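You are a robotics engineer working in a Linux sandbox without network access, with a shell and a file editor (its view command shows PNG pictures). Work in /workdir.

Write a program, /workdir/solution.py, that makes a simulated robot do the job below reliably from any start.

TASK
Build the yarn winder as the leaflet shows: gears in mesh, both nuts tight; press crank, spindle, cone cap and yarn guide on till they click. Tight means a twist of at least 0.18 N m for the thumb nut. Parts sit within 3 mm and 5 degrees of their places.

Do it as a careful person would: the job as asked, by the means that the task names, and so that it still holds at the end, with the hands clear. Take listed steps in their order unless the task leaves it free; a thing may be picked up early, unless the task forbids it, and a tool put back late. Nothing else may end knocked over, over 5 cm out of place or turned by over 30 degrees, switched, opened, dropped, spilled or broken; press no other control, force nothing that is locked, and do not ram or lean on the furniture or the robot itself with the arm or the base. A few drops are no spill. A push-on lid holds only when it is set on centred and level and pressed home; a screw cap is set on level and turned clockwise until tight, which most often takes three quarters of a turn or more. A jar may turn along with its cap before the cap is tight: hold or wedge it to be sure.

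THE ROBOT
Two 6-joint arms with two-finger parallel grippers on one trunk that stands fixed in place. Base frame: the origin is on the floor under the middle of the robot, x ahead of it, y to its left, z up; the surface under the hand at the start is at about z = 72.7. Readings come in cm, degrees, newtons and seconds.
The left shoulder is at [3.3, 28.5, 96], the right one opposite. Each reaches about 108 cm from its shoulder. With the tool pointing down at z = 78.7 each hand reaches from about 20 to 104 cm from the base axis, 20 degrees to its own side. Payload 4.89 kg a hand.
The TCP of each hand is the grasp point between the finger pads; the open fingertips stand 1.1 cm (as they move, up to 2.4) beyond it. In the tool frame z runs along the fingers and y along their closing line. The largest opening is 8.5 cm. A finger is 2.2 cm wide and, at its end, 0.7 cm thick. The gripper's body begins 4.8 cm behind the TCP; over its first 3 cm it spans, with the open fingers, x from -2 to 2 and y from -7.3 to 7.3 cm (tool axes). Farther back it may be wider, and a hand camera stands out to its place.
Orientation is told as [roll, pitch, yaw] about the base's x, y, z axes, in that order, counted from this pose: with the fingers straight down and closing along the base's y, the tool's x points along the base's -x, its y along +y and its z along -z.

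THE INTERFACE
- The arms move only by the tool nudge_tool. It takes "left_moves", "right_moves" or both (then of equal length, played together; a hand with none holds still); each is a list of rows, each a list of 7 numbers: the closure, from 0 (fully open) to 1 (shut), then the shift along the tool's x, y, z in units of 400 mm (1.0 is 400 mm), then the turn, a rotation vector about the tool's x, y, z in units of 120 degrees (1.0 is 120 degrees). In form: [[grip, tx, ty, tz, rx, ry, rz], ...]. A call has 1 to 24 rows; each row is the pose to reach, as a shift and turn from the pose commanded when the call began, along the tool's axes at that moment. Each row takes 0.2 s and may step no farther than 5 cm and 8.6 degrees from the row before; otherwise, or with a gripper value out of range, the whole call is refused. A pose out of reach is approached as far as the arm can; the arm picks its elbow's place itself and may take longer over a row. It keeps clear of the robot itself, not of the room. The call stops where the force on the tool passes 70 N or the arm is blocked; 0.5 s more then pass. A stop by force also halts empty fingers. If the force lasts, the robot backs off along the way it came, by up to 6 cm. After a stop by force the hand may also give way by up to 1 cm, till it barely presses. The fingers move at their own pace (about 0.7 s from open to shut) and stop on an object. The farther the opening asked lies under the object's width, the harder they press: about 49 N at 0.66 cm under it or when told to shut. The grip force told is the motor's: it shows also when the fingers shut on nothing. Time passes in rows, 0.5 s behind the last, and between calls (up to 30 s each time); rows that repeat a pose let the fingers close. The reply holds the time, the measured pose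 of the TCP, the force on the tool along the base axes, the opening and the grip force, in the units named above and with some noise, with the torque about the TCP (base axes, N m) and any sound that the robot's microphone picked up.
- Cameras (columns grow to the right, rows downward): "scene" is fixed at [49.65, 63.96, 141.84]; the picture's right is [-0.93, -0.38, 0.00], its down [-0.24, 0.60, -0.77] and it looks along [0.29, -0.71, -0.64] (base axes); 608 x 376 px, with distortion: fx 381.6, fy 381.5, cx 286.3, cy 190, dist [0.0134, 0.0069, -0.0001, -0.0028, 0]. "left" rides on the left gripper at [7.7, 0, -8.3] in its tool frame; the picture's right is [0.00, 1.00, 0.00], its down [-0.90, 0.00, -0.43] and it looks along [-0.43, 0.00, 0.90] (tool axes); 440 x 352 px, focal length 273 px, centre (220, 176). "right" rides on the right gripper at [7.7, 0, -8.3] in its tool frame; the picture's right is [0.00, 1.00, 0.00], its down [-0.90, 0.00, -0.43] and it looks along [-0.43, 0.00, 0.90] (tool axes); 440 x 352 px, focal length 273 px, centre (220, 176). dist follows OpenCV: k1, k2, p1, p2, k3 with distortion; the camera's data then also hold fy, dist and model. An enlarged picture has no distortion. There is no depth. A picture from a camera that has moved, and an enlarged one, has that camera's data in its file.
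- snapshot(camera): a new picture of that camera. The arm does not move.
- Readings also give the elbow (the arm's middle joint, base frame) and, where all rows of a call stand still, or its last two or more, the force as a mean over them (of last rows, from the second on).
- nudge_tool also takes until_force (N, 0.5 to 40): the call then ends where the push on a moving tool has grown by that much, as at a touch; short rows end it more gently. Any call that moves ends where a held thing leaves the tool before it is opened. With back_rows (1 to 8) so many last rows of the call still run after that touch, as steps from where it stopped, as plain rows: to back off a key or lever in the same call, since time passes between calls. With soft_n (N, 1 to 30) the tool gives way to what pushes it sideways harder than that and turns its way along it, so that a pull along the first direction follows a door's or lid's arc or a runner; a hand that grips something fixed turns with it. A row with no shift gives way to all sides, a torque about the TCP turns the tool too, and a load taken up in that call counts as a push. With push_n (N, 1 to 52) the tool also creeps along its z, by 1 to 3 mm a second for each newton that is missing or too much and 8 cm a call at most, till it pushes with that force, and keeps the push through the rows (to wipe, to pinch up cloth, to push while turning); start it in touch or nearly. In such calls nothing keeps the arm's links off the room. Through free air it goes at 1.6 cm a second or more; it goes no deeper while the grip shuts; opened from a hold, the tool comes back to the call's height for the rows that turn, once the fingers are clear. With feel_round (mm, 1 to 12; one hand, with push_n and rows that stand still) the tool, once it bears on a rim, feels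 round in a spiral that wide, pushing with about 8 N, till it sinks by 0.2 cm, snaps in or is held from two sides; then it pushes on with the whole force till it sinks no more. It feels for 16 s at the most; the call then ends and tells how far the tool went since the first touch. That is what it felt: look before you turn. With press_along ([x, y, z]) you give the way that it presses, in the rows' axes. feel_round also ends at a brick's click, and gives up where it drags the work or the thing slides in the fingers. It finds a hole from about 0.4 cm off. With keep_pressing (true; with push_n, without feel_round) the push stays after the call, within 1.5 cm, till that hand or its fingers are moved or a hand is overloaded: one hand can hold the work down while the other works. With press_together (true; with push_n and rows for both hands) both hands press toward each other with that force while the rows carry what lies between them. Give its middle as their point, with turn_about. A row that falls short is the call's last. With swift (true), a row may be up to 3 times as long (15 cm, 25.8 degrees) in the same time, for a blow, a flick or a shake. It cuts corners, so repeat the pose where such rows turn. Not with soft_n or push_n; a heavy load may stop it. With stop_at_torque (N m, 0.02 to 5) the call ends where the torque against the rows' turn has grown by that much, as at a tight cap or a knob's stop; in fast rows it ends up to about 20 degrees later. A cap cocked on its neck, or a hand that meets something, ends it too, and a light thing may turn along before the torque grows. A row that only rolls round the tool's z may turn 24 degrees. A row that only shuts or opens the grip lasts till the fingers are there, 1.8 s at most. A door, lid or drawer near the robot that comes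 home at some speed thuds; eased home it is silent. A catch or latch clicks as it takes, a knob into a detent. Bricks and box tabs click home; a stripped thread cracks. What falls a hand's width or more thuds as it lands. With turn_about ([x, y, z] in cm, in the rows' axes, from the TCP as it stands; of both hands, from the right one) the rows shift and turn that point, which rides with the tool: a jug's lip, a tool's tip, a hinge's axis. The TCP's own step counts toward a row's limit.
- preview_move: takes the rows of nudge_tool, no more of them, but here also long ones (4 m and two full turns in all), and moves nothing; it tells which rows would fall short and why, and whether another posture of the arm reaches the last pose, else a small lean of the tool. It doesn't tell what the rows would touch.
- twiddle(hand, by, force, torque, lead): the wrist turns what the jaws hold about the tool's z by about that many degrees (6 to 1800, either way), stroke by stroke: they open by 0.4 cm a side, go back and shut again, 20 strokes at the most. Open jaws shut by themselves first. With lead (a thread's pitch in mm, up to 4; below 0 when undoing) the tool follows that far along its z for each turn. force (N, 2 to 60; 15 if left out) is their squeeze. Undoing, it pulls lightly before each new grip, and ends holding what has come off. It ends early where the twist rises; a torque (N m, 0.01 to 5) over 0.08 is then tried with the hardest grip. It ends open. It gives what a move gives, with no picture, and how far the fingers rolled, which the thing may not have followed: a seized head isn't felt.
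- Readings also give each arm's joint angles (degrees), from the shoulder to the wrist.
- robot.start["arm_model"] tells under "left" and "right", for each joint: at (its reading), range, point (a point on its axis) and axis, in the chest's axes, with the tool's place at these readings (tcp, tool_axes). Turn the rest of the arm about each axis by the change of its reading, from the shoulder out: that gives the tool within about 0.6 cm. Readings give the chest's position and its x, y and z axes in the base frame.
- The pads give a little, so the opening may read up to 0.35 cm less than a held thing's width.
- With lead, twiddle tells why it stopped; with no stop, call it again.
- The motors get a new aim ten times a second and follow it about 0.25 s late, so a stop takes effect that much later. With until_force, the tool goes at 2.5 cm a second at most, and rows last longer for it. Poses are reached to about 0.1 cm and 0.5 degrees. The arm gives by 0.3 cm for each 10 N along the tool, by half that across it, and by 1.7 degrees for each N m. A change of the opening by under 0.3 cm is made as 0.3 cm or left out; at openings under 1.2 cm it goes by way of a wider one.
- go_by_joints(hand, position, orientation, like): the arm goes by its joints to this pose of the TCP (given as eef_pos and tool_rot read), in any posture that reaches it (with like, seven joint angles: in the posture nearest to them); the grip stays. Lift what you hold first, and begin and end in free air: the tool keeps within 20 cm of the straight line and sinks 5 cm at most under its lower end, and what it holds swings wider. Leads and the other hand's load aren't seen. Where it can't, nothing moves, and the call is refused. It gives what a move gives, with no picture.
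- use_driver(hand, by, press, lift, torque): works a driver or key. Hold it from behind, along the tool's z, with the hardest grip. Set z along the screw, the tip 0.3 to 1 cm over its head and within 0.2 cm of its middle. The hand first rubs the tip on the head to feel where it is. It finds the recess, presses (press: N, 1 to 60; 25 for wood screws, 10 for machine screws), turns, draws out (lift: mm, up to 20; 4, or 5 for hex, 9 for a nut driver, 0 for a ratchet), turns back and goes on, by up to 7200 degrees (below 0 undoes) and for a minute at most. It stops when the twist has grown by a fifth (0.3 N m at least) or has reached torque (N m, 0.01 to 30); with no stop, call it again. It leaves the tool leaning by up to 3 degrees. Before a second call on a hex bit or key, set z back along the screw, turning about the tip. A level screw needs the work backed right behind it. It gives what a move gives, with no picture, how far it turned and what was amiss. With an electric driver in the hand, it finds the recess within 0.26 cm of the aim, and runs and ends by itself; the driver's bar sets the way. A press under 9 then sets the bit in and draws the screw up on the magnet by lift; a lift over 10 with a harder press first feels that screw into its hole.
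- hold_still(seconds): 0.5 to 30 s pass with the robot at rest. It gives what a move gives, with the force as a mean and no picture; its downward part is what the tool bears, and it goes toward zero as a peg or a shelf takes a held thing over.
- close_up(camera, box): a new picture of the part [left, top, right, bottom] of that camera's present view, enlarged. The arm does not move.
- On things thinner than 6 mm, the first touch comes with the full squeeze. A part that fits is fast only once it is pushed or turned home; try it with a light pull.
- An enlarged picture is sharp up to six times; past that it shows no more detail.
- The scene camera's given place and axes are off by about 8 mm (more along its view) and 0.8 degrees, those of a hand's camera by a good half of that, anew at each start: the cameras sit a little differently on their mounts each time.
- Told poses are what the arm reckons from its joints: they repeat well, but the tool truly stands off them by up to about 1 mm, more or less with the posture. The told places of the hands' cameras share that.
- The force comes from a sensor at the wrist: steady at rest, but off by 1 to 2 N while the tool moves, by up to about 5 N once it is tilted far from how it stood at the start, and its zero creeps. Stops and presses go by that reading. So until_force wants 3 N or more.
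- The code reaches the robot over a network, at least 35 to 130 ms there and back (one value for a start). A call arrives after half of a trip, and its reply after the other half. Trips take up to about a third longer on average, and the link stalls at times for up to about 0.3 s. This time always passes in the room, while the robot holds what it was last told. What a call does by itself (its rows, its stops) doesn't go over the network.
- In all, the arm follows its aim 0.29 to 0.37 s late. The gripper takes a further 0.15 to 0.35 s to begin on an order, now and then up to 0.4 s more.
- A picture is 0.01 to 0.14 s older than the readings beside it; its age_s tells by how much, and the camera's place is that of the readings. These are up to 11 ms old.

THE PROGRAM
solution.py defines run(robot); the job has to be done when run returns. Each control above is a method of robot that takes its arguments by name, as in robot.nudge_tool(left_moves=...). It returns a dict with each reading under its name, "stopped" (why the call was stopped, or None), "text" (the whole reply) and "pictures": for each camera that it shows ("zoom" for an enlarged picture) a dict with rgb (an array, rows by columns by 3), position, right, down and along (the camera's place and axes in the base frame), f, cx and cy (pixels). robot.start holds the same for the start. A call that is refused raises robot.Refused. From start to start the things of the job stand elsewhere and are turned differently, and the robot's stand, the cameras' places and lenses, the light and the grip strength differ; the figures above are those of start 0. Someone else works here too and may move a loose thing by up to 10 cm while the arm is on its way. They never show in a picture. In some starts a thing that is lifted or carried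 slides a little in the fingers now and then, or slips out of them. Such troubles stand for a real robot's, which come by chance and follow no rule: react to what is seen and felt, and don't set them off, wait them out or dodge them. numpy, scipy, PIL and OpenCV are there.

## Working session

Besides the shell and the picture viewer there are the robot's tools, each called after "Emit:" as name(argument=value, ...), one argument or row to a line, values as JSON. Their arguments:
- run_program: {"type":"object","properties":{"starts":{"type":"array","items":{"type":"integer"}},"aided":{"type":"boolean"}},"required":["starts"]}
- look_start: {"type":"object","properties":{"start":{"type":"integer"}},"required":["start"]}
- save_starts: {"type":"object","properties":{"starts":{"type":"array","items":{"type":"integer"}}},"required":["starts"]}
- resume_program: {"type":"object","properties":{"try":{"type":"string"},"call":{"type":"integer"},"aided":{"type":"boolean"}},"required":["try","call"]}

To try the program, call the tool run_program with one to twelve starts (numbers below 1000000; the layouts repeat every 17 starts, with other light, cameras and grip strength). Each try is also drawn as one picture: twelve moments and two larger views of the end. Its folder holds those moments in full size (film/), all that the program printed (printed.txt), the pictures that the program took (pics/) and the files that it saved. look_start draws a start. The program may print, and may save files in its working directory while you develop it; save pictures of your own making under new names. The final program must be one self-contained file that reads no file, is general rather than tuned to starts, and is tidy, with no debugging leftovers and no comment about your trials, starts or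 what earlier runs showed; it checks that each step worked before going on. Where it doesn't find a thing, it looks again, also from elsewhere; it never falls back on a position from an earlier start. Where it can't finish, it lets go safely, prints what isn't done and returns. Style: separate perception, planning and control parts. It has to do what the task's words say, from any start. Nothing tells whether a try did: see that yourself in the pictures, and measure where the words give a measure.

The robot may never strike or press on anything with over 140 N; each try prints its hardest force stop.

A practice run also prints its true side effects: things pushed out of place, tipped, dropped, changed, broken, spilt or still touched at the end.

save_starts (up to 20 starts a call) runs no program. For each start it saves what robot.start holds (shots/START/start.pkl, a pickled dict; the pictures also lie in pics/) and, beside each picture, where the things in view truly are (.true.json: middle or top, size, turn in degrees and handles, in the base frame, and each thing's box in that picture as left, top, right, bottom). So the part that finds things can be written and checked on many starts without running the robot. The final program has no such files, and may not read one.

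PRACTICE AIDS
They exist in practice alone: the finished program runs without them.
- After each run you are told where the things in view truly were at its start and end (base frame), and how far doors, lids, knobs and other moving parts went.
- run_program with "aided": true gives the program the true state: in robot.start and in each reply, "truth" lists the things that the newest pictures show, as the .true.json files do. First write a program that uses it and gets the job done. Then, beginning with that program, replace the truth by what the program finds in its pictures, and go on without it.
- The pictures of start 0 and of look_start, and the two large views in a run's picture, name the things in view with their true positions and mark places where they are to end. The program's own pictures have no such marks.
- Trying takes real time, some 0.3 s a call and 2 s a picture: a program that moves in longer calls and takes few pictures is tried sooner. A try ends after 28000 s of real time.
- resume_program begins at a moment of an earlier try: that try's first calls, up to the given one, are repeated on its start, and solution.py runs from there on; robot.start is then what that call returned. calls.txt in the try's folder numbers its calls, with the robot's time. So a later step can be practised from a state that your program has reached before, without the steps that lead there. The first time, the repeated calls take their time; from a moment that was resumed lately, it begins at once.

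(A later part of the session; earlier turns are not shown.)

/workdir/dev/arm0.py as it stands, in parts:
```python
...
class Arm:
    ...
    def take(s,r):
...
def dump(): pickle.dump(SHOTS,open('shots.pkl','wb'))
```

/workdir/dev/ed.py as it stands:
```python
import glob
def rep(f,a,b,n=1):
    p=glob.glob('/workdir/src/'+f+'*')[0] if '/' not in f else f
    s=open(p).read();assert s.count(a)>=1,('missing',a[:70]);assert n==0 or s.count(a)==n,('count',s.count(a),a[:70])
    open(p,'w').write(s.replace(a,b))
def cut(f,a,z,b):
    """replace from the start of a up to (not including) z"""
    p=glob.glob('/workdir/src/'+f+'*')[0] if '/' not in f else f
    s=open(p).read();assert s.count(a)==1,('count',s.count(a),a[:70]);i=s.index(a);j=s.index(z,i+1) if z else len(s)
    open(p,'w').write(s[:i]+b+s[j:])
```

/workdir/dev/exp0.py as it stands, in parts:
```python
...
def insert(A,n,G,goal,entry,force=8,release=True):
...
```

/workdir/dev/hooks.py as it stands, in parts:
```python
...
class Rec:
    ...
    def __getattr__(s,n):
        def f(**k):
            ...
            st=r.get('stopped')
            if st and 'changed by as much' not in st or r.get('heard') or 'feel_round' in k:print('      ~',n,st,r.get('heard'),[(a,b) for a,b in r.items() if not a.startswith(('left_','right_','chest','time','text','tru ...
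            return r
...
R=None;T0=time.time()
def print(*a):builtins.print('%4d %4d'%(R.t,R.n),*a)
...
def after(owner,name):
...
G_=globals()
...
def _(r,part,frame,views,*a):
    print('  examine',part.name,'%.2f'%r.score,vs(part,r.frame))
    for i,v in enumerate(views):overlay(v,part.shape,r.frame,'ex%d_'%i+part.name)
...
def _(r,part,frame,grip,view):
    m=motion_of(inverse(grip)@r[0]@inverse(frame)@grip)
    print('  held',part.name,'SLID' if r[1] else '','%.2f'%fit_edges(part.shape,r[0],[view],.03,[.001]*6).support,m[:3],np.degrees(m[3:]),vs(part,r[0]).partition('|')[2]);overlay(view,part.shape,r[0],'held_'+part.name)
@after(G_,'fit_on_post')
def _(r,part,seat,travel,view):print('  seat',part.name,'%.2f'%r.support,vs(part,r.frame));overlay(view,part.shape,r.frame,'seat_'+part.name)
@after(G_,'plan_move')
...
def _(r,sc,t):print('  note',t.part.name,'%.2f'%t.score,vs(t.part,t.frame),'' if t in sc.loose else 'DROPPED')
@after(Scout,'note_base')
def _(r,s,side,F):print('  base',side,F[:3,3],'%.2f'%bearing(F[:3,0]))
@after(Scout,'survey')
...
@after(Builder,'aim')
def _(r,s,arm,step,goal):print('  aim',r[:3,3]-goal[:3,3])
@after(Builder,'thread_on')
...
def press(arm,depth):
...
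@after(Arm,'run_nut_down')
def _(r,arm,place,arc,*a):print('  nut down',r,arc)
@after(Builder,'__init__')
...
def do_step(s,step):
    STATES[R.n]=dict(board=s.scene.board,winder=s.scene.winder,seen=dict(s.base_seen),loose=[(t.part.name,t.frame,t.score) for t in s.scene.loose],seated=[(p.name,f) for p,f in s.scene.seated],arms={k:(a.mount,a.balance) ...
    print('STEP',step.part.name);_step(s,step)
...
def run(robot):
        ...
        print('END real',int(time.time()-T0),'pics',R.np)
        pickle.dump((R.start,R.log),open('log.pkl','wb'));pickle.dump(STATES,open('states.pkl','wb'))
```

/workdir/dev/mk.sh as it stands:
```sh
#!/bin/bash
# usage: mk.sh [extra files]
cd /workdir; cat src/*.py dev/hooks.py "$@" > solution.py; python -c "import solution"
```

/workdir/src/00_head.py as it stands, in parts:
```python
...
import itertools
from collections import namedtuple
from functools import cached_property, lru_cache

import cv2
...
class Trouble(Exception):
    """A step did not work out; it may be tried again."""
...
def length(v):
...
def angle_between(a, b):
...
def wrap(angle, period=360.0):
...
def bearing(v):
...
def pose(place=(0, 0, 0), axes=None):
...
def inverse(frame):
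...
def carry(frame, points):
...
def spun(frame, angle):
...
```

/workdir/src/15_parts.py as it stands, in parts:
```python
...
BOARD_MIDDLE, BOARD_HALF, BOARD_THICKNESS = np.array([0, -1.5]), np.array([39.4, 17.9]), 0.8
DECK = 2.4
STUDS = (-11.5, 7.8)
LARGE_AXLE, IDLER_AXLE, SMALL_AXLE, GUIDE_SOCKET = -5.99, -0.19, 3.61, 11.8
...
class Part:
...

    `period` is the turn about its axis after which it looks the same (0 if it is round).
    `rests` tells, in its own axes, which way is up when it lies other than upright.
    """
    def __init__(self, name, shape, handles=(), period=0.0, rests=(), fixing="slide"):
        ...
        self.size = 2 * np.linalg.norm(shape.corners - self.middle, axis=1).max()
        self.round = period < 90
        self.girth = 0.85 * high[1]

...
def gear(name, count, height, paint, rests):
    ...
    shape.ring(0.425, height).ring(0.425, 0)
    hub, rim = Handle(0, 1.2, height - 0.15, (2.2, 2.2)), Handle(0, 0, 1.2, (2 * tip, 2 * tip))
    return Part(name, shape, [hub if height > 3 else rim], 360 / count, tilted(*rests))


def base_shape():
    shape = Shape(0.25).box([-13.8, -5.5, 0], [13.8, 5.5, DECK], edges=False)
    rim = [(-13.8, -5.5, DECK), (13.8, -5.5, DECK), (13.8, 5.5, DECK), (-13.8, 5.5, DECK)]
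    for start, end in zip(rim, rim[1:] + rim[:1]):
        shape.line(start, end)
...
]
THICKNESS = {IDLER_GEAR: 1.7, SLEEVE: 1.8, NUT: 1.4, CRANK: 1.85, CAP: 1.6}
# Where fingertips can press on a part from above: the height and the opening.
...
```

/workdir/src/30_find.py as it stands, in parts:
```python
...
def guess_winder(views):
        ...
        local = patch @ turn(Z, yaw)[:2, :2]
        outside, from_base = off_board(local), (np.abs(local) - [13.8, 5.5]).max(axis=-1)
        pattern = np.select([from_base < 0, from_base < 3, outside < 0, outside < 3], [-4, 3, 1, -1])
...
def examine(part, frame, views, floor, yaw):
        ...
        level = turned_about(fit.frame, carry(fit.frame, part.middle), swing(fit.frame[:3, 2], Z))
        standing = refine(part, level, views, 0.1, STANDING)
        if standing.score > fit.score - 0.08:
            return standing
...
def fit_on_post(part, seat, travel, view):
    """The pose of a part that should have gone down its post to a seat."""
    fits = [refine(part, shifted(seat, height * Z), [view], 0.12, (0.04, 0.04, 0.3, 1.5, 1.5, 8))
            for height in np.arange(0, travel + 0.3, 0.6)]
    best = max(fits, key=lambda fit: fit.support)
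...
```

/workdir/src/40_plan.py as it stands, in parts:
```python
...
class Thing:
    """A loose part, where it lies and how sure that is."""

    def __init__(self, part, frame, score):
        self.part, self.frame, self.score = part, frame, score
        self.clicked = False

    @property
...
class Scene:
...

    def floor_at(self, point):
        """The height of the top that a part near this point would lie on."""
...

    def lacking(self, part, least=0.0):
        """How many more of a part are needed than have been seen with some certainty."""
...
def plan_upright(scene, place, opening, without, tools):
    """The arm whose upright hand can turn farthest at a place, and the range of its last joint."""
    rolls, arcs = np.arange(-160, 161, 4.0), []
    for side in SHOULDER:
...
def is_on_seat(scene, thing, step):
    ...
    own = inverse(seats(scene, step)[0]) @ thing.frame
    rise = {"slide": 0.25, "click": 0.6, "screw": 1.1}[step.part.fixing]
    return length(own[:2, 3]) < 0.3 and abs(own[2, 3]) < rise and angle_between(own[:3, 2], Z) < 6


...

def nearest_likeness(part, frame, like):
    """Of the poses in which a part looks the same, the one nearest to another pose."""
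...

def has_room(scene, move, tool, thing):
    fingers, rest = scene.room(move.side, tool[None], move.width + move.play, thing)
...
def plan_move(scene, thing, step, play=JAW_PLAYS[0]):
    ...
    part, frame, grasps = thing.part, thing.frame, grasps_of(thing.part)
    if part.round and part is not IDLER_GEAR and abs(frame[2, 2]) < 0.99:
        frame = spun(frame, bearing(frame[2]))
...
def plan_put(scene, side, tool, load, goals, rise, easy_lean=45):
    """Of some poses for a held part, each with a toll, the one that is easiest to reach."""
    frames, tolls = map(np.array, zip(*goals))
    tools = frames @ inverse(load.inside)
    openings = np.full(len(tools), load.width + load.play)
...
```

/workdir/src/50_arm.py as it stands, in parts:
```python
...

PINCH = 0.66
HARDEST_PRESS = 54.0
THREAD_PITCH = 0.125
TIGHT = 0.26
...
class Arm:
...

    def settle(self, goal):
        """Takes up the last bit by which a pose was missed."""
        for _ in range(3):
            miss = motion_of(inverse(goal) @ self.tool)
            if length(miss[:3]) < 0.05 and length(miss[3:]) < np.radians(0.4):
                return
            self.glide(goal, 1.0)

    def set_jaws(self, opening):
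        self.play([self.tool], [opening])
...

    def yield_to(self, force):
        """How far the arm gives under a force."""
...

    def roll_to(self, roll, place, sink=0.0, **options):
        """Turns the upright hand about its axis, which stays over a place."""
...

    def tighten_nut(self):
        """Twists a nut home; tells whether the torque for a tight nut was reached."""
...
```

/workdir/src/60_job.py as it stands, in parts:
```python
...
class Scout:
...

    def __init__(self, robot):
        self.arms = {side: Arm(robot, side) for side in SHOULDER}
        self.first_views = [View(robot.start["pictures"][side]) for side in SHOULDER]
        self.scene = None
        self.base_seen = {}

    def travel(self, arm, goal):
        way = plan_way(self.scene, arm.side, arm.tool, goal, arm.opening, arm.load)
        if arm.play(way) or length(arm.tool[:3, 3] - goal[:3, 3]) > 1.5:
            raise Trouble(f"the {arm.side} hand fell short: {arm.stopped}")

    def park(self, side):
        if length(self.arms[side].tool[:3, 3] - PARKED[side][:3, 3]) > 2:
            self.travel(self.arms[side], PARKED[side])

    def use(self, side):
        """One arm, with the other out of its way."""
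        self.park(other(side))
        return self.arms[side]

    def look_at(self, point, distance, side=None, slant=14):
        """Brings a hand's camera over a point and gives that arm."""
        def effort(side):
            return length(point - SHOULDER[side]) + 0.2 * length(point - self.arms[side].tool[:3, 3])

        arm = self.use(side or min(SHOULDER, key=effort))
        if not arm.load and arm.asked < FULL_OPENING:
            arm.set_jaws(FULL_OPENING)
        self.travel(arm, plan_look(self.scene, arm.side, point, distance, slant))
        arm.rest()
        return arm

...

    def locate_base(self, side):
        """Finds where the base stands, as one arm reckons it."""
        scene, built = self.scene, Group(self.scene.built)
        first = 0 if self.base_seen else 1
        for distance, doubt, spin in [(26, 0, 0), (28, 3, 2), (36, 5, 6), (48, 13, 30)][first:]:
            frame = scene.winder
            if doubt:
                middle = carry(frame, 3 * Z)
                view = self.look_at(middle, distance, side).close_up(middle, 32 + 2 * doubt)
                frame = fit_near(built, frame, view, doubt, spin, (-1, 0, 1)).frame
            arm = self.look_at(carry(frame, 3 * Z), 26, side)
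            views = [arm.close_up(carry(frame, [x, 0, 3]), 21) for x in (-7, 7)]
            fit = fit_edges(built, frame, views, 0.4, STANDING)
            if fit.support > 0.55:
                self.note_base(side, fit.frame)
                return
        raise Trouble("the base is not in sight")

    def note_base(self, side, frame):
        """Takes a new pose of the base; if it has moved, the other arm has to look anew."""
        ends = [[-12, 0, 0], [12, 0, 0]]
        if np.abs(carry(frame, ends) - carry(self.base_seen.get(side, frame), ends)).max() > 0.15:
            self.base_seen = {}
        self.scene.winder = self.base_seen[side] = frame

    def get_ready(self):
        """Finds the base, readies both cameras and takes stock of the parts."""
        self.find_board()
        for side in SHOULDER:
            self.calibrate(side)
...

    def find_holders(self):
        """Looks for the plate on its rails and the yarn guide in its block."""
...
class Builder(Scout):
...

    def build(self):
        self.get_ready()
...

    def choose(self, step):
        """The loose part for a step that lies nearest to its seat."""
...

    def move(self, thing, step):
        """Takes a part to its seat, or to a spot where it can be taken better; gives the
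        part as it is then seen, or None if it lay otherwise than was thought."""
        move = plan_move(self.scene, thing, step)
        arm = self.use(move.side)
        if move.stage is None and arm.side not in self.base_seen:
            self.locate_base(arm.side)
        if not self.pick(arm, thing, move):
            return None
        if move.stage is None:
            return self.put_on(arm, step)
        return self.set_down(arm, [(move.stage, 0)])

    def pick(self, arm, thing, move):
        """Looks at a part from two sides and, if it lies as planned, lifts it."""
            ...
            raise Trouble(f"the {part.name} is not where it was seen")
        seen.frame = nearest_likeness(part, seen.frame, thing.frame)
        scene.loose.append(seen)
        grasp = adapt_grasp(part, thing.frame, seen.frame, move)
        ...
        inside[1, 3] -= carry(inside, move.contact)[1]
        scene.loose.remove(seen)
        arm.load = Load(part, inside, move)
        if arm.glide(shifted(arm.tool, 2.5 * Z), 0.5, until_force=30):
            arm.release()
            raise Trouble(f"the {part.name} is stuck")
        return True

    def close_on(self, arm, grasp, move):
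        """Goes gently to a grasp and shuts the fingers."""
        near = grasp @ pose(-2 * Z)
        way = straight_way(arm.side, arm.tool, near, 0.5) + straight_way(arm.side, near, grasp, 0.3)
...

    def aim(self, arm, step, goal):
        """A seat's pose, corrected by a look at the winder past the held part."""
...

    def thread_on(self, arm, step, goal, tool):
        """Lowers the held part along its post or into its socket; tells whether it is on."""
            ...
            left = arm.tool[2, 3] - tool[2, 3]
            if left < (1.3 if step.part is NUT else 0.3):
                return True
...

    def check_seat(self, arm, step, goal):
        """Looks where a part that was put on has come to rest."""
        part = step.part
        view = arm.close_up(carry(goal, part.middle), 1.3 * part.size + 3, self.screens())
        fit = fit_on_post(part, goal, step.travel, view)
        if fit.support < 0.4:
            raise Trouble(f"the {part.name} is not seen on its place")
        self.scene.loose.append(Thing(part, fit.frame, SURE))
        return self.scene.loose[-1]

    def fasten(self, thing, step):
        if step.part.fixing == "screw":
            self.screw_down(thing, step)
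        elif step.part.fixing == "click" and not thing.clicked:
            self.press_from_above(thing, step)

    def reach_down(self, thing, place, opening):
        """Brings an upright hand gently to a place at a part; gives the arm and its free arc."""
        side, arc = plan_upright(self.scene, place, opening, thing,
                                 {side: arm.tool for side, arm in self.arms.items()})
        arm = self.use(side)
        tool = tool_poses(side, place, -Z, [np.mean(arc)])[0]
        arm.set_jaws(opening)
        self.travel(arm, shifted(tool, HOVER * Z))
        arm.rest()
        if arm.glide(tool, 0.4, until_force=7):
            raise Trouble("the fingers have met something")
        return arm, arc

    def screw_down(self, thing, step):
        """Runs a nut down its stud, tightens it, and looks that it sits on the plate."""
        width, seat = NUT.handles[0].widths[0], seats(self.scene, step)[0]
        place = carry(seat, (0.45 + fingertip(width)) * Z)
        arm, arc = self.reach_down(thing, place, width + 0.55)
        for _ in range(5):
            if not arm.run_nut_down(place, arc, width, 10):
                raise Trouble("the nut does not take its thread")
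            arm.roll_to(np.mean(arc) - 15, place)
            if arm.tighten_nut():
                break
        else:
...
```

View /tmp/m.png

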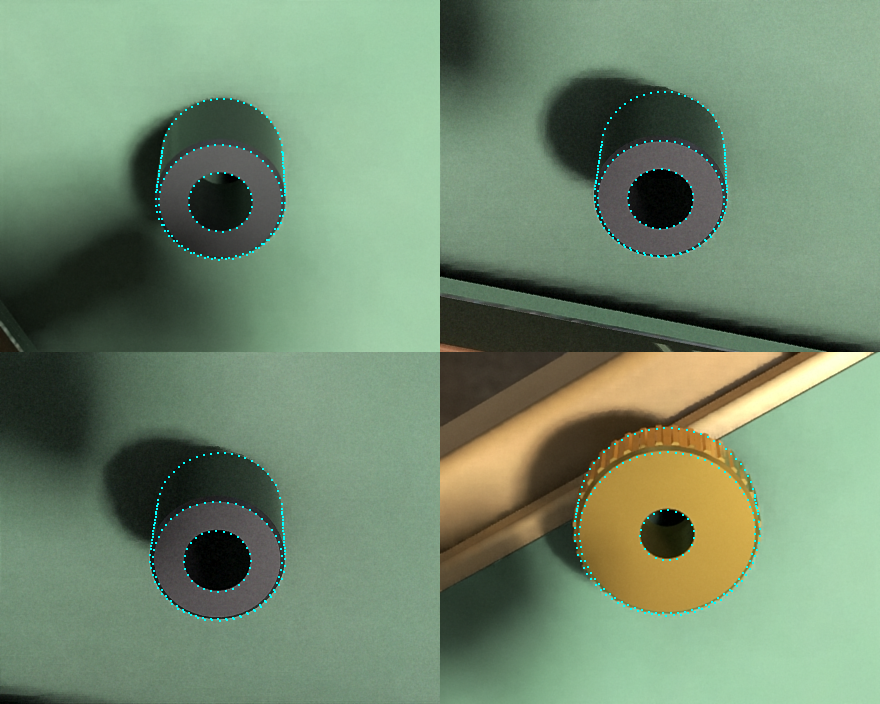

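```bash
cd /workdir && cat > /tmp/e.py <<'E'
import sys;sys.path.insert(0,'dev')
from ed import *
rep('00','from collections import namedtuple\n','from collections import namedtuple\nfrom contextlib import suppress\n')
rep('30','''        standing = refine(part, level, views, 0.1, STANDING)
''','''        level[2, 3] = (level[2, 3] + floor) / 2
        standing = refine(part, level, views, 0.1, (1, 1, 0.002, 0.01, 0.01, 5))
''')
rep('30','(0.04, 0.04, 0.3, 1.5, 1.5, 8))','(0.02, 0.02, 0.1, 0.4, 0.4, 8))')
rep('30','np.arange(0, travel + 0.3, 0.6)','np.arange(0, travel + 0.3, 0.4)')
rep('15','''THICKNESS = {''','''# How far over its seat a part may be felt or seen and still count as put on, by its fixing.
SEAT_PLAY = {"slide": 0.45, "click": 0.55, "screw": 1.15}
THICKNESS = {''')
cut('40','    def floor_at(','    def lacking(','''    def is_over_base(self, point):
        return np.all(np.abs(carry(inverse(self.winder), point)[:2]) < BASE_HALF)

    def floor_at(self, point):
        """The height of the top that a part near this point would lie on."""
        if self.is_over_base(point):
            return self.winder[2, 3] + DECK
        for _, frame in self.fixtures:
            if length(point[:2] - frame[:2, 3]) < 1:
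                return frame[2, 3]
        beside = off_board(carry(inverse(self.board), point)) > 0.5
        return self.board[2, 3] - BOARD_THICKNESS * beside

    def move_winder(self, frame):
        """Takes a new pose of the base; what lies on it goes along."""
        for thing in self.loose:
            if self.is_over_base(thing.middle):
                thing.frame = frame @ inverse(self.winder) @ thing.frame
        self.winder = frame

''')
rep('15','DECK = 2.4\n','BASE_HALF, DECK = np.array([13.8, 5.5]), 2.4\n')
rep('15','''    shape = Shape(0.25).box([-13.8, -5.5, 0], [13.8, 5.5, DECK], edges=False)
    rim = [(-13.8, -5.5, DECK), (13.8, -5.5, DECK), (13.8, 5.5, DECK), (-13.8, 5.5, DECK)]
''','''    shape = Shape(0.25).box([*-BASE_HALF, 0], [*BASE_HALF, DECK], edges=False)
    rim = [(*BASE_HALF * signs, DECK) for signs in ((-1, -1), (1, -1), (1, 1), (-1, 1))]
''')
rep('30','(np.abs(local) - [13.8, 5.5])','(np.abs(local) - BASE_HALF)')
rep('40','''    rise = {"slide": 0.25, "click": 0.6, "screw": 1.1}[step.part.fixing]
    return length(own[:2, 3]) < 0.3 and abs(own[2, 3]) < rise and angle_between(own[:3, 2], Z) < 6
''','''    return (length(own[:2, 3]) < 0.3 and abs(own[2, 3]) < SEAT_PLAY[step.part.fixing]
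            and angle_between(own[:3, 2], Z) < 6)
''')
cut('40','def nearest_likeness(','def has_room(','''def nearest_likeness(frame, like, period):
    """Of the poses that look the same, a `period` apart, the one nearest to another pose."""
    between = inverse(frame) @ like
    spin = np.degrees(np.arctan2(between[1, 0] - between[0, 1], between[0, 0] + between[1, 1]))
    return spun(frame, spin - wrap(spin, period) if period else spin)


def adapt_grasp(part, planned, seen, move):
    """The tool pose for a planned grasp, now that the part has been seen from near by."""
    return nearest_likeness(seen, planned, part.grip_period) @ move.tool


''')
rep('40','if part.round and part is not IDLER_GEAR and abs(frame[2, 2]) < 0.99:','if not part.grip_period and abs(frame[2, 2]) < 0.99:')
rep('15','''    `period` is the turn about its axis after which it looks the same (0 if it is round).
''','''    `period` is the turn about its axis after which it looks the same (0 if it is round);
    `grip_period` is the same for the stretch that the fingers take.
''')
rep('15','''        self.round = period < 90
''','''        self.round, self.grip_period = period < 90, period
''')
rep('15','''    hub, rim = Handle(0, 1.2, height - 0.15, (2.2, 2.2)), Handle(0, 0, 1.2, (2 * tip, 2 * tip))
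    return Part(name, shape, [hub if height > 3 else rim], 360 / count, tilted(*rests))
''','''    part = Part(name, shape, [Handle(0, 0, 1.2, (2 * tip, 2 * tip))], 360 / count, tilted(*rests))
    if height > 3:
        part.handles, part.grip_period = [Handle(0, 1.2, height - 0.15, (2.2, 2.2))], 0
    return part
''')
# arm
cut('50','    def settle(','    def set_jaws(','''    def settle(self, goal):
        """Takes up the last bit by which a pose was missed; short steps overshoot."""
        for _ in range(2):
            miss = motion_of(inverse(self.tool) @ goal)
            if length(miss[:3]) < 0.07 and length(miss[3:]) < np.radians(0.7):
                return
            self.play([self.tool @ small_motion(miss / 2)])

''')
cut('50','    def roll_to(','    def tighten_nut(','''    def roll_to(self, roll, shift=0 * Z, **options):
        """Turns the hand about its own axis to an angle of its last joint."""
        angle = roll - posture(self.side, self.tool)[1]
        shares = np.linspace(0, 1, 2 + int(abs(angle) / 23))[1:]
        return self.play([shifted(spun(self.tool, share * angle), share * shift) for share in shares],
                         **options)

    def run_nut_down(self, arc, width, turns):
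        """Turns a nut stroke by stroke; tells whether it began to resist within `turns`."""
        first, last = arc
        lead, back = THREAD_PITCH * (last - first) / 360 * Z, 0 * Z
        for _ in range(int(turns * 360 / (last - first)) + 1):
            self.roll_to(first, back)
            self.set_jaws(width - 0.4)
            resists = self.roll_to(last, -lead, stop_at_torque=0.12)
            gripped, back = self.holds, lead + self.yield_to(self.push * [0.5, 0.5, 0])
            self.set_jaws(width + NUT_PLAY)
            if not gripped:
                raise Trouble("the nut is not between the fingers")
            if resists:
                return True
        return False

''')
rep('50','PINCH = 0.66\n','PINCH = 0.66\nNUT_PLAY = 0.55\n')
rep('50','''    def yield_to(self''','''    def tug(self):
        """Lifts the held part a little; if it doesn't come along, goes back and tells so."""
        start = self.tool
        self.glide(shifted(start, 0.5 * Z), 0.25)
        is_fast = self.push[2] < -4.5
        if is_fast:
            self.glide(shifted(start, self.yield_to(self.push)), 0.25)
        return is_fast

    def yield_to(self''')
# job
rep('60','''        self.scene.winder = self.base_seen[side] = frame
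''','''        self.base_seen[side] = frame
        self.scene.move_winder(frame)
''')
cut('60','    def build(self):','    def choose(','''    def __init__(self, robot):
        super().__init__(robot)
        self.last_seen = None

    def build(self):
        self.get_ready()
        for step in STEPS:
            self.do_step(step)
            print(f"The {step.part.name} is on.")

    def do_step(self, step):
        scene = self.scene
        scene.mishaps, self.last_seen = [], None
        for _ in range(16):
            try:
                thing = self.choose(step)
                if thing.balks or not is_on_seat(scene, thing, step):
                    self.move(thing, step)
                elif self.fasten(thing, step):
                    scene.loose.remove(thing)
                    scene.seated.append((step.part, seated_place(scene, thing, step)))
                    return
                else:
                    thing.balks = True
            except Trouble as trouble:
                print(f"Trying again, as {trouble}.")
                for arm in self.arms.values():
                    self.clear_hand(arm)
        raise Trouble(f"the {step.part.name} would not go on")

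''')
cut('60','    def move(self, thing','    def pick(','''    def move(self, thing, step):
        """Takes a part to its seat, or to a spot where it can be taken better."""
        move = plan_move(self.scene, thing, step)
        arm = self.use(move.side)
        if move.stage is None and arm.side not in self.base_seen:
            self.locate_base(arm.side)
        if not self.pick(arm, thing, move):
            return
        if move.stage is None:
            self.put_on(arm, step)
        else:
            self.set_down(arm, [(move.stage, 0)])

''')
rep('60','nearest_likeness(part, seen.frame, thing.frame)\n','nearest_likeness(seen.frame, thing.frame, part.period)\n')
cut('60','''        scene.loose.remove(seen)
        arm.load''','    def close_on(','''        arm.load = Load(part, inside, move)
        if scene.is_over_base(seen.middle) and arm.tug():
            arm.release()
            raise Trouble(f"the {part.name} sits fast")
        scene.loose.remove(seen)
        arm.glide(shifted(arm.tool, 2.5 * Z), 0.5)
        return True

''')
cut('60','    def aim(self','    def thread_on(','''    def aim(self, arm, goal):
        """A pose at the winder, corrected by a look at the winder from where the hand is."""
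        scene, load = self.scene, arm.load
        view = arm.close_up(goal[:3, 3], 24, [(load.part.shape, arm.tool @ load.inside)] if load else [])
        fit = fit_edges(Group(scene.built), scene.winder, [view], 0.3, (0.1, 0.1, 0.01, 0.01, 0.01, 0.3))
        if fit.support < 0.4 and fit.count > 50:
            self.base_seen = {}
            raise Trouble("the base is not where it was seen")
        goal = fit.frame @ inverse(scene.winder) @ goal
        scene.move_winder(fit.frame)
        return goal

    def put_on(self, arm, step):
        """Puts the held part on its seat, presses it if it has to click, and looks at it."""
        scene, part = self.scene, step.part
        for _ in range(3):
            goals = [(seat, 0) for seat in seats(scene, step)]
            goal = self.aim(arm, self.bring_over(arm, goals, step.travel + 2, 1.2 * easy_seat_lean(part)))
            tool = goal @ inverse(arm.load.inside)
            if self.thread_on(arm, step, goal, tool):
                break
            arm.glide(shifted(arm.tool, (step.travel + 2 + tool[2, 3] - arm.tool[2, 3]) * Z), 0.5)
        else:
            raise Trouble(f"the {part.name} does not find its place")
        clicked = part.fixing == "click" and arm.press(arm.tool[2, 3] - tool[2, 3] + 0.4)
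        arm.ease()
        held = arm.tool @ arm.load.inside
        arm.release()
        self.draw_back(arm)
        goal = spun(goal, bearing((inverse(goal) @ held)[:3, 0]))
        scene.loose.append(Thing(part, self.check_seat(arm, step, goal), SURE, clicked))

''')
rep('60','if left < (1.3 if step.part is NUT else 0.3):','if left < SEAT_PLAY[step.part.fixing]:')
cut('60','    def check_seat(',None,'''    def check_seat(self, arm, step, goal):
        """Looks where a part that was put on has come to rest."""
        part = step.part
        view = arm.close_up(carry(goal, part.middle), 1.3 * part.size + 3, self.screens())
        fit = fit_on_post(part, goal, step.travel, view)
        if fit.support < 0.35:
            raise Trouble(f"the {part.name} is not seen on its place")
        return fit.frame

    def fasten(self, thing, step):
        """Makes a part on its seat fast, as its kind needs; tells whether it is."""
        if step.part.fixing == "screw":
            return self.screw_down(thing, step)
        return step.part.fixing == "slide" or thing.clicked or self.press_from_above(thing, step)

    def reach_down(self, thing, step, height, opening):
        """Brings an upright hand gently to a height over a seat; gives the arm and its free arc."""
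        place = carry(self.scene.winder, [step.x, 0, step.height + height])
        side, arc = plan_upright(self.scene, place, opening, thing,
                                 {side: arm.tool for side, arm in self.arms.items()})
        if side not in self.base_seen:
            self.locate_base(side)
            return self.reach_down(thing, step, height, opening)
        arm = self.use(side)
        tool = tool_poses(side, place, -Z, [np.mean(arc)])[0]
        arm.set_jaws(opening)
        self.travel(arm, shifted(tool, HOVER * Z))
        arm.rest()
        tool = self.aim(arm, tool)
        if arm.glide(tool, 0.4, until_force=7):
            raise Trouble("the fingers have met something")
        arm.settle(tool)
        return arm, arc

    def screw_down(self, thing, step):
        """Runs a nut down its stud and tightens it; tells whether it is tight on the plate."""
        width, is_tight = NUT.handles[0].widths[0], False
        arm, arc = self.reach_down(thing, step, 0.45 + fingertip(width), width + NUT_PLAY)
        for _ in range(8):
            if is_tight or not arm.run_nut_down(arc, width, 9):
                break
            arm.roll_to(np.mean(arc) - 15)
            is_tight = arm.tighten_nut()
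        self.draw_back(arm)
        seat = self.aim(arm, seats(self.scene, step)[0])
        self.scene.loose.remove(thing)
        thing.frame = self.check_seat(arm, step, seat)
        self.scene.loose.append(thing)
        return is_tight and thing.frame[2, 3] - seat[2, 3] < 0.35

    def press_from_above(self, thing, step):
        """Presses a part home with the fingertips; tells whether it clicked."""
        height, opening = PRESS_POINTS[step.part]
        arm, _ = self.reach_down(thing, step, height + fingertip(opening) + 1, opening)
        arm.sounds = ""
        clicked = arm.lower(1.8) and arm.press(0.8)
        self.draw_back(arm)
        return clicked

    def clear_hand(self, arm):
        """Brings a hand out of whatever went wrong; a part still held is set down."""
        with suppress(Trouble):
            if arm.load and arm.holds:
                self.set_down(arm, list(stages(self.scene, arm.load.part)))
        with suppress(Trouble):
            if arm.load and arm.holds:
                arm.lower(arm.tool[2, 3] - TABLE_HEIGHT, 5)
        with suppress(Trouble):
            if arm.load:
                self.last_seen = arm.tool[:3, 3]
                arm.release()
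            if np.min(self.scene.room(arm.side, arm.tool[None], arm.opening)) < 2.5:
                self.draw_back(arm)

    def stand_down(self):
        """Leaves both hands empty and clear of the work."""
        for side, arm in self.arms.items():
            self.clear_hand(arm)
            with suppress(Trouble):
                self.park(side)


def run(robot):
    builder = Builder(robot)
    try:
        builder.build()
    except (Trouble, Lost) as trouble:
        left_over = [step.part.name for step in STEPS[len(builder.scene.seated):]]
        print(f"Giving up, as {trouble}. Not on yet: {', '.join(left_over)}.")
    builder.stand_down()
''')
rep('40','''    """A loose part, where it lies and how sure that is."""

    def __init__(self, part, frame, score):
        self.part, self.frame, self.score = part, frame, score
        self.clicked = False
''','''    """A loose part, where it lies and how sure that is. On its seat it may have clicked,
    or it may balk at being fastened, and is then put on anew."""

    def __init__(self, part, frame, score, clicked=False):
        self.part, self.frame, self.score = part, frame, score
        self.clicked, self.balks = clicked, False
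''')
rep('40','''    frames, tolls = map(np.array, zip(*goals))
''','''    if not goals:
        raise Trouble(f"there is no free spot for the {load.part.name}")
    frames, tolls = map(np.array, zip(*goals))
''')
rep('40','rolls, arcs = np.arange(-160, 161, 4.0), []','rolls, arcs = np.arange(-156, 157, 4.0), []')
H='/workdir/dev/hooks.py'
rep(H,"def _(r,s,arm,step,goal):print('  aim',r[:3,3]-goal[:3,3])","def _(r,s,arm,goal):print('  aim',r[:3,3]-goal[:3,3],'%.2f %d'%(LASTFIT.support,LASTFIT.count))\n@after(G_,'fit_edges')\ndef _(r,*a):\n    global LASTFIT;LASTFIT=r\n@after(Arm,'view_of')\ndef _(r,arm,*a):r.tag=dict(n=R.n,camera=r.camera,tool=arm.tool,opening=arm.opening,balance=arm.balance,winder=BLD.scene.winder,seated=[(p.name,f) for p,f in BLD.scene.seated],fixtures=[f for _,f in BLD.scene.fixtures]);VIEWS[R.n]=r.tag\nVIEWS={};CASES=[]")
rep(H,"def _(r,arm,place,arc,*a):print('  nut down',r,arc)","def _(r,arm,arc,*a):print('  nut down',r,arc)")
rep(H,"    print('  examine',","    CASES.append(('examine',part.name,frame,[v.tag['n'] for v in views],a,r.frame))\n    print('  examine',")
rep(H,"    m=motion_of(inverse(grip)@r[0]","    CASES.append(('held',part.name,frame,[view.tag['n']],grip,r[0]))\n    m=motion_of(inverse(grip)@r[0]")
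rep(H,"def _(r,part,seat,travel,view):print(","def _(r,part,seat,travel,view):CASES.append(('seat',part.name,seat,[view.tag['n']],travel,r.frame));print(")
rep(H,"pickle.dump(STATES,open('states.pkl','wb'))","pickle.dump(STATES,open('states.pkl','wb'));pickle.dump((VIEWS,CASES),open('cases.pkl','wb'))")
rep(H,"arms={k:","fixtures=[f for _,f in s.scene.fixtures],arms={k:")
rep(H,"print('      ~',n,st,r.get('heard'),[(a,b) for a,b in r.items() if not a.startswith(('left_','right_','chest','time','text','truth','pic','stopped','heard'))])","print('      ~',n,(st or '').partition('): ')[2].split(';')[0] or st,r.get('heard') or '',[b for a,b in r.items() if not a.startswith(('left_','right_','chest','time','text','truth','pic','stopped','heard')) and 'joints allow' not in a])")
E
python /tmp/e.py && grep -n "base_seen" src/60_job.py
```

```text
16:        self.base_seen = {}
74:        first = 0 if self.base_seen else 1
92:        if np.abs(carry(frame, ends) - carry(self.base_seen.get(side, frame), ends)).max() > 0.15:
93:            self.base_seen = {}
94:        self.base_seen[side] = frame
226:        if move.stage is None and arm.side not in self.base_seen:
330:            self.base_seen = {}
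394:        if side not in self.base_seen:
```

```bash
cd /workdir && cat > /tmp/e.py <<'E'
import sys;sys.path.insert(0,'dev')
from ed import *
rep('60','''        self.scene = None
        self.base_seen = {}
''','''        self.scene, self.base_is_known = None, False
''')
cut('60','    def locate_base(','    def find_holders(','''    def locate_base(self, side):
        """Finds where the base stands, unless that is known, looking ever more widely."""
        scene, built = self.scene, Group(self.scene.built)
        for distance, doubt, spin in [(28, 3, 2), (36, 5, 6), (48, 13, 30)]:
            if self.base_is_known:
                break
            middle = carry(scene.winder, 3 * Z)
            view = self.look_at(middle, distance, side).close_up(middle, 32 + 2 * doubt)
            frame = fit_near(built, scene.winder, view, doubt, spin, (-1, 0, 1)).frame
            arm = self.look_at(carry(frame, 3 * Z), 26, side)
            views = [arm.close_up(carry(frame, [x, 0, 3]), 21) for x in (-7, 7)]
            fit = fit_edges(built, frame, views, 0.4, STANDING)
            if fit.support > 0.5:
                scene.move_winder(fit.frame)
                self.base_is_known = True
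        if not self.base_is_known:
            raise Trouble("the base is not in sight")

    def get_ready(self):
        """Readies both cameras, finds the base and takes stock of the parts."""
        self.find_board()
        for side in SHOULDER:
            self.calibrate(side)
        self.locate_base(side)
        self.scene.board = self.scene.winder
        self.find_holders()
        self.search(list(dict.fromkeys(step.part for step in STEPS)))

''')
rep('60','''        if move.stage is None and arm.side not in self.base_seen:
            self.locate_base(arm.side)
''','')
rep('60','''                thing = self.choose(step)
''','''                self.locate_base()
                thing = self.choose(step)
''')
rep('60','def locate_base(self, side):','def locate_base(self, side=None):')
rep('60','''            self.base_seen = {}
            raise''','''            self.base_is_known = False
            raise''')
rep('60','''        if side not in self.base_seen:
            self.locate_base(side)
            return self.reach_down(thing, step, height, opening)
''','')
rep('60','''            arm.release()
            raise Trouble(f"the {part.name} sits fast")''','''            arm.release()
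            seen.is_fast = True
            raise Trouble(f"the {part.name} sits fast")''')
rep('60','thing.clicked','thing.is_fast')
rep('40','''On its seat it may have clicked,
    or it may balk''','''On its seat it may be fast,
    or it may balk''')
rep('40','score, clicked=False','score, is_fast=False')
rep('40','self.clicked, self.balks = clicked, False','self.is_fast, self.balks = is_fast, False')
H='/workdir/dev/hooks.py'
rep(H,'''@after(Scout,'note_base')
def _(r,s,side,F):print('  base',side,F[:3,3],'%.2f'%bearing(F[:3,0]))''','''@after(Scene,'move_winder')
def _(r,s,F):
    if not BLD.base_is_known:print('  base',F[:3,3],'%.2f'%bearing(F[:3,0]),'%.2f'%LASTFIT.support,[(t['centre'],t['yaw']) for t in R.truth if t['name']=='winder base'])''')
rep(H,"seen=dict(s.base_seen),","")
E
python /tmp/e.py && dev/mk.sh && timeout 500 python dev/plantest.py 7 2>&1 | tail -20
```

```text
7 [71.716 -3.198 73.   ]
  large gear    [-33.  13.] 0 l 0>0 tip2.90 h15 1s
  idler gear    [-26.  -1.] 0 l 0>0 tip0.30 h13 1s
  small gear    [-16.  15.] 0 l 0>0 tip2.90 h15 1s
  spacer sleeve [-18.  -3.] 0 l 0>0 tip0.75 h12 2s
  spacer sleeve [ 5. -8.] 0 r 0>0 tip0.75 h12 2s
  bridge plate  [ 0. 12.] 0 r 0>0 tip-0.20 skew0 x0.0 h13 4s
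  thumb nut     [  2. -19.] 0 r 0>0 tip0.38 h12 1s
  thumb nut     [ 21. -11.] 0 r 0>0 tip0.38 h12 0s
  crank         [-14. -14.] 90 l 45>44 tip2.47 h9 | l 0>0 tip0.40 h13 9s
  spindle       [21. -1.] 0 r 0>0 tip6.58 h20 1s
  yarn cone     [ 38. -10.] 0 r 0>0 tip3.78 h26 1s
  cone cap      [39.  5.] 0 r 0>0 tip0.45 h23 1s
  yarn guide    [33. 11.] 0 r 14>14 tip5.65 h15 1s
```

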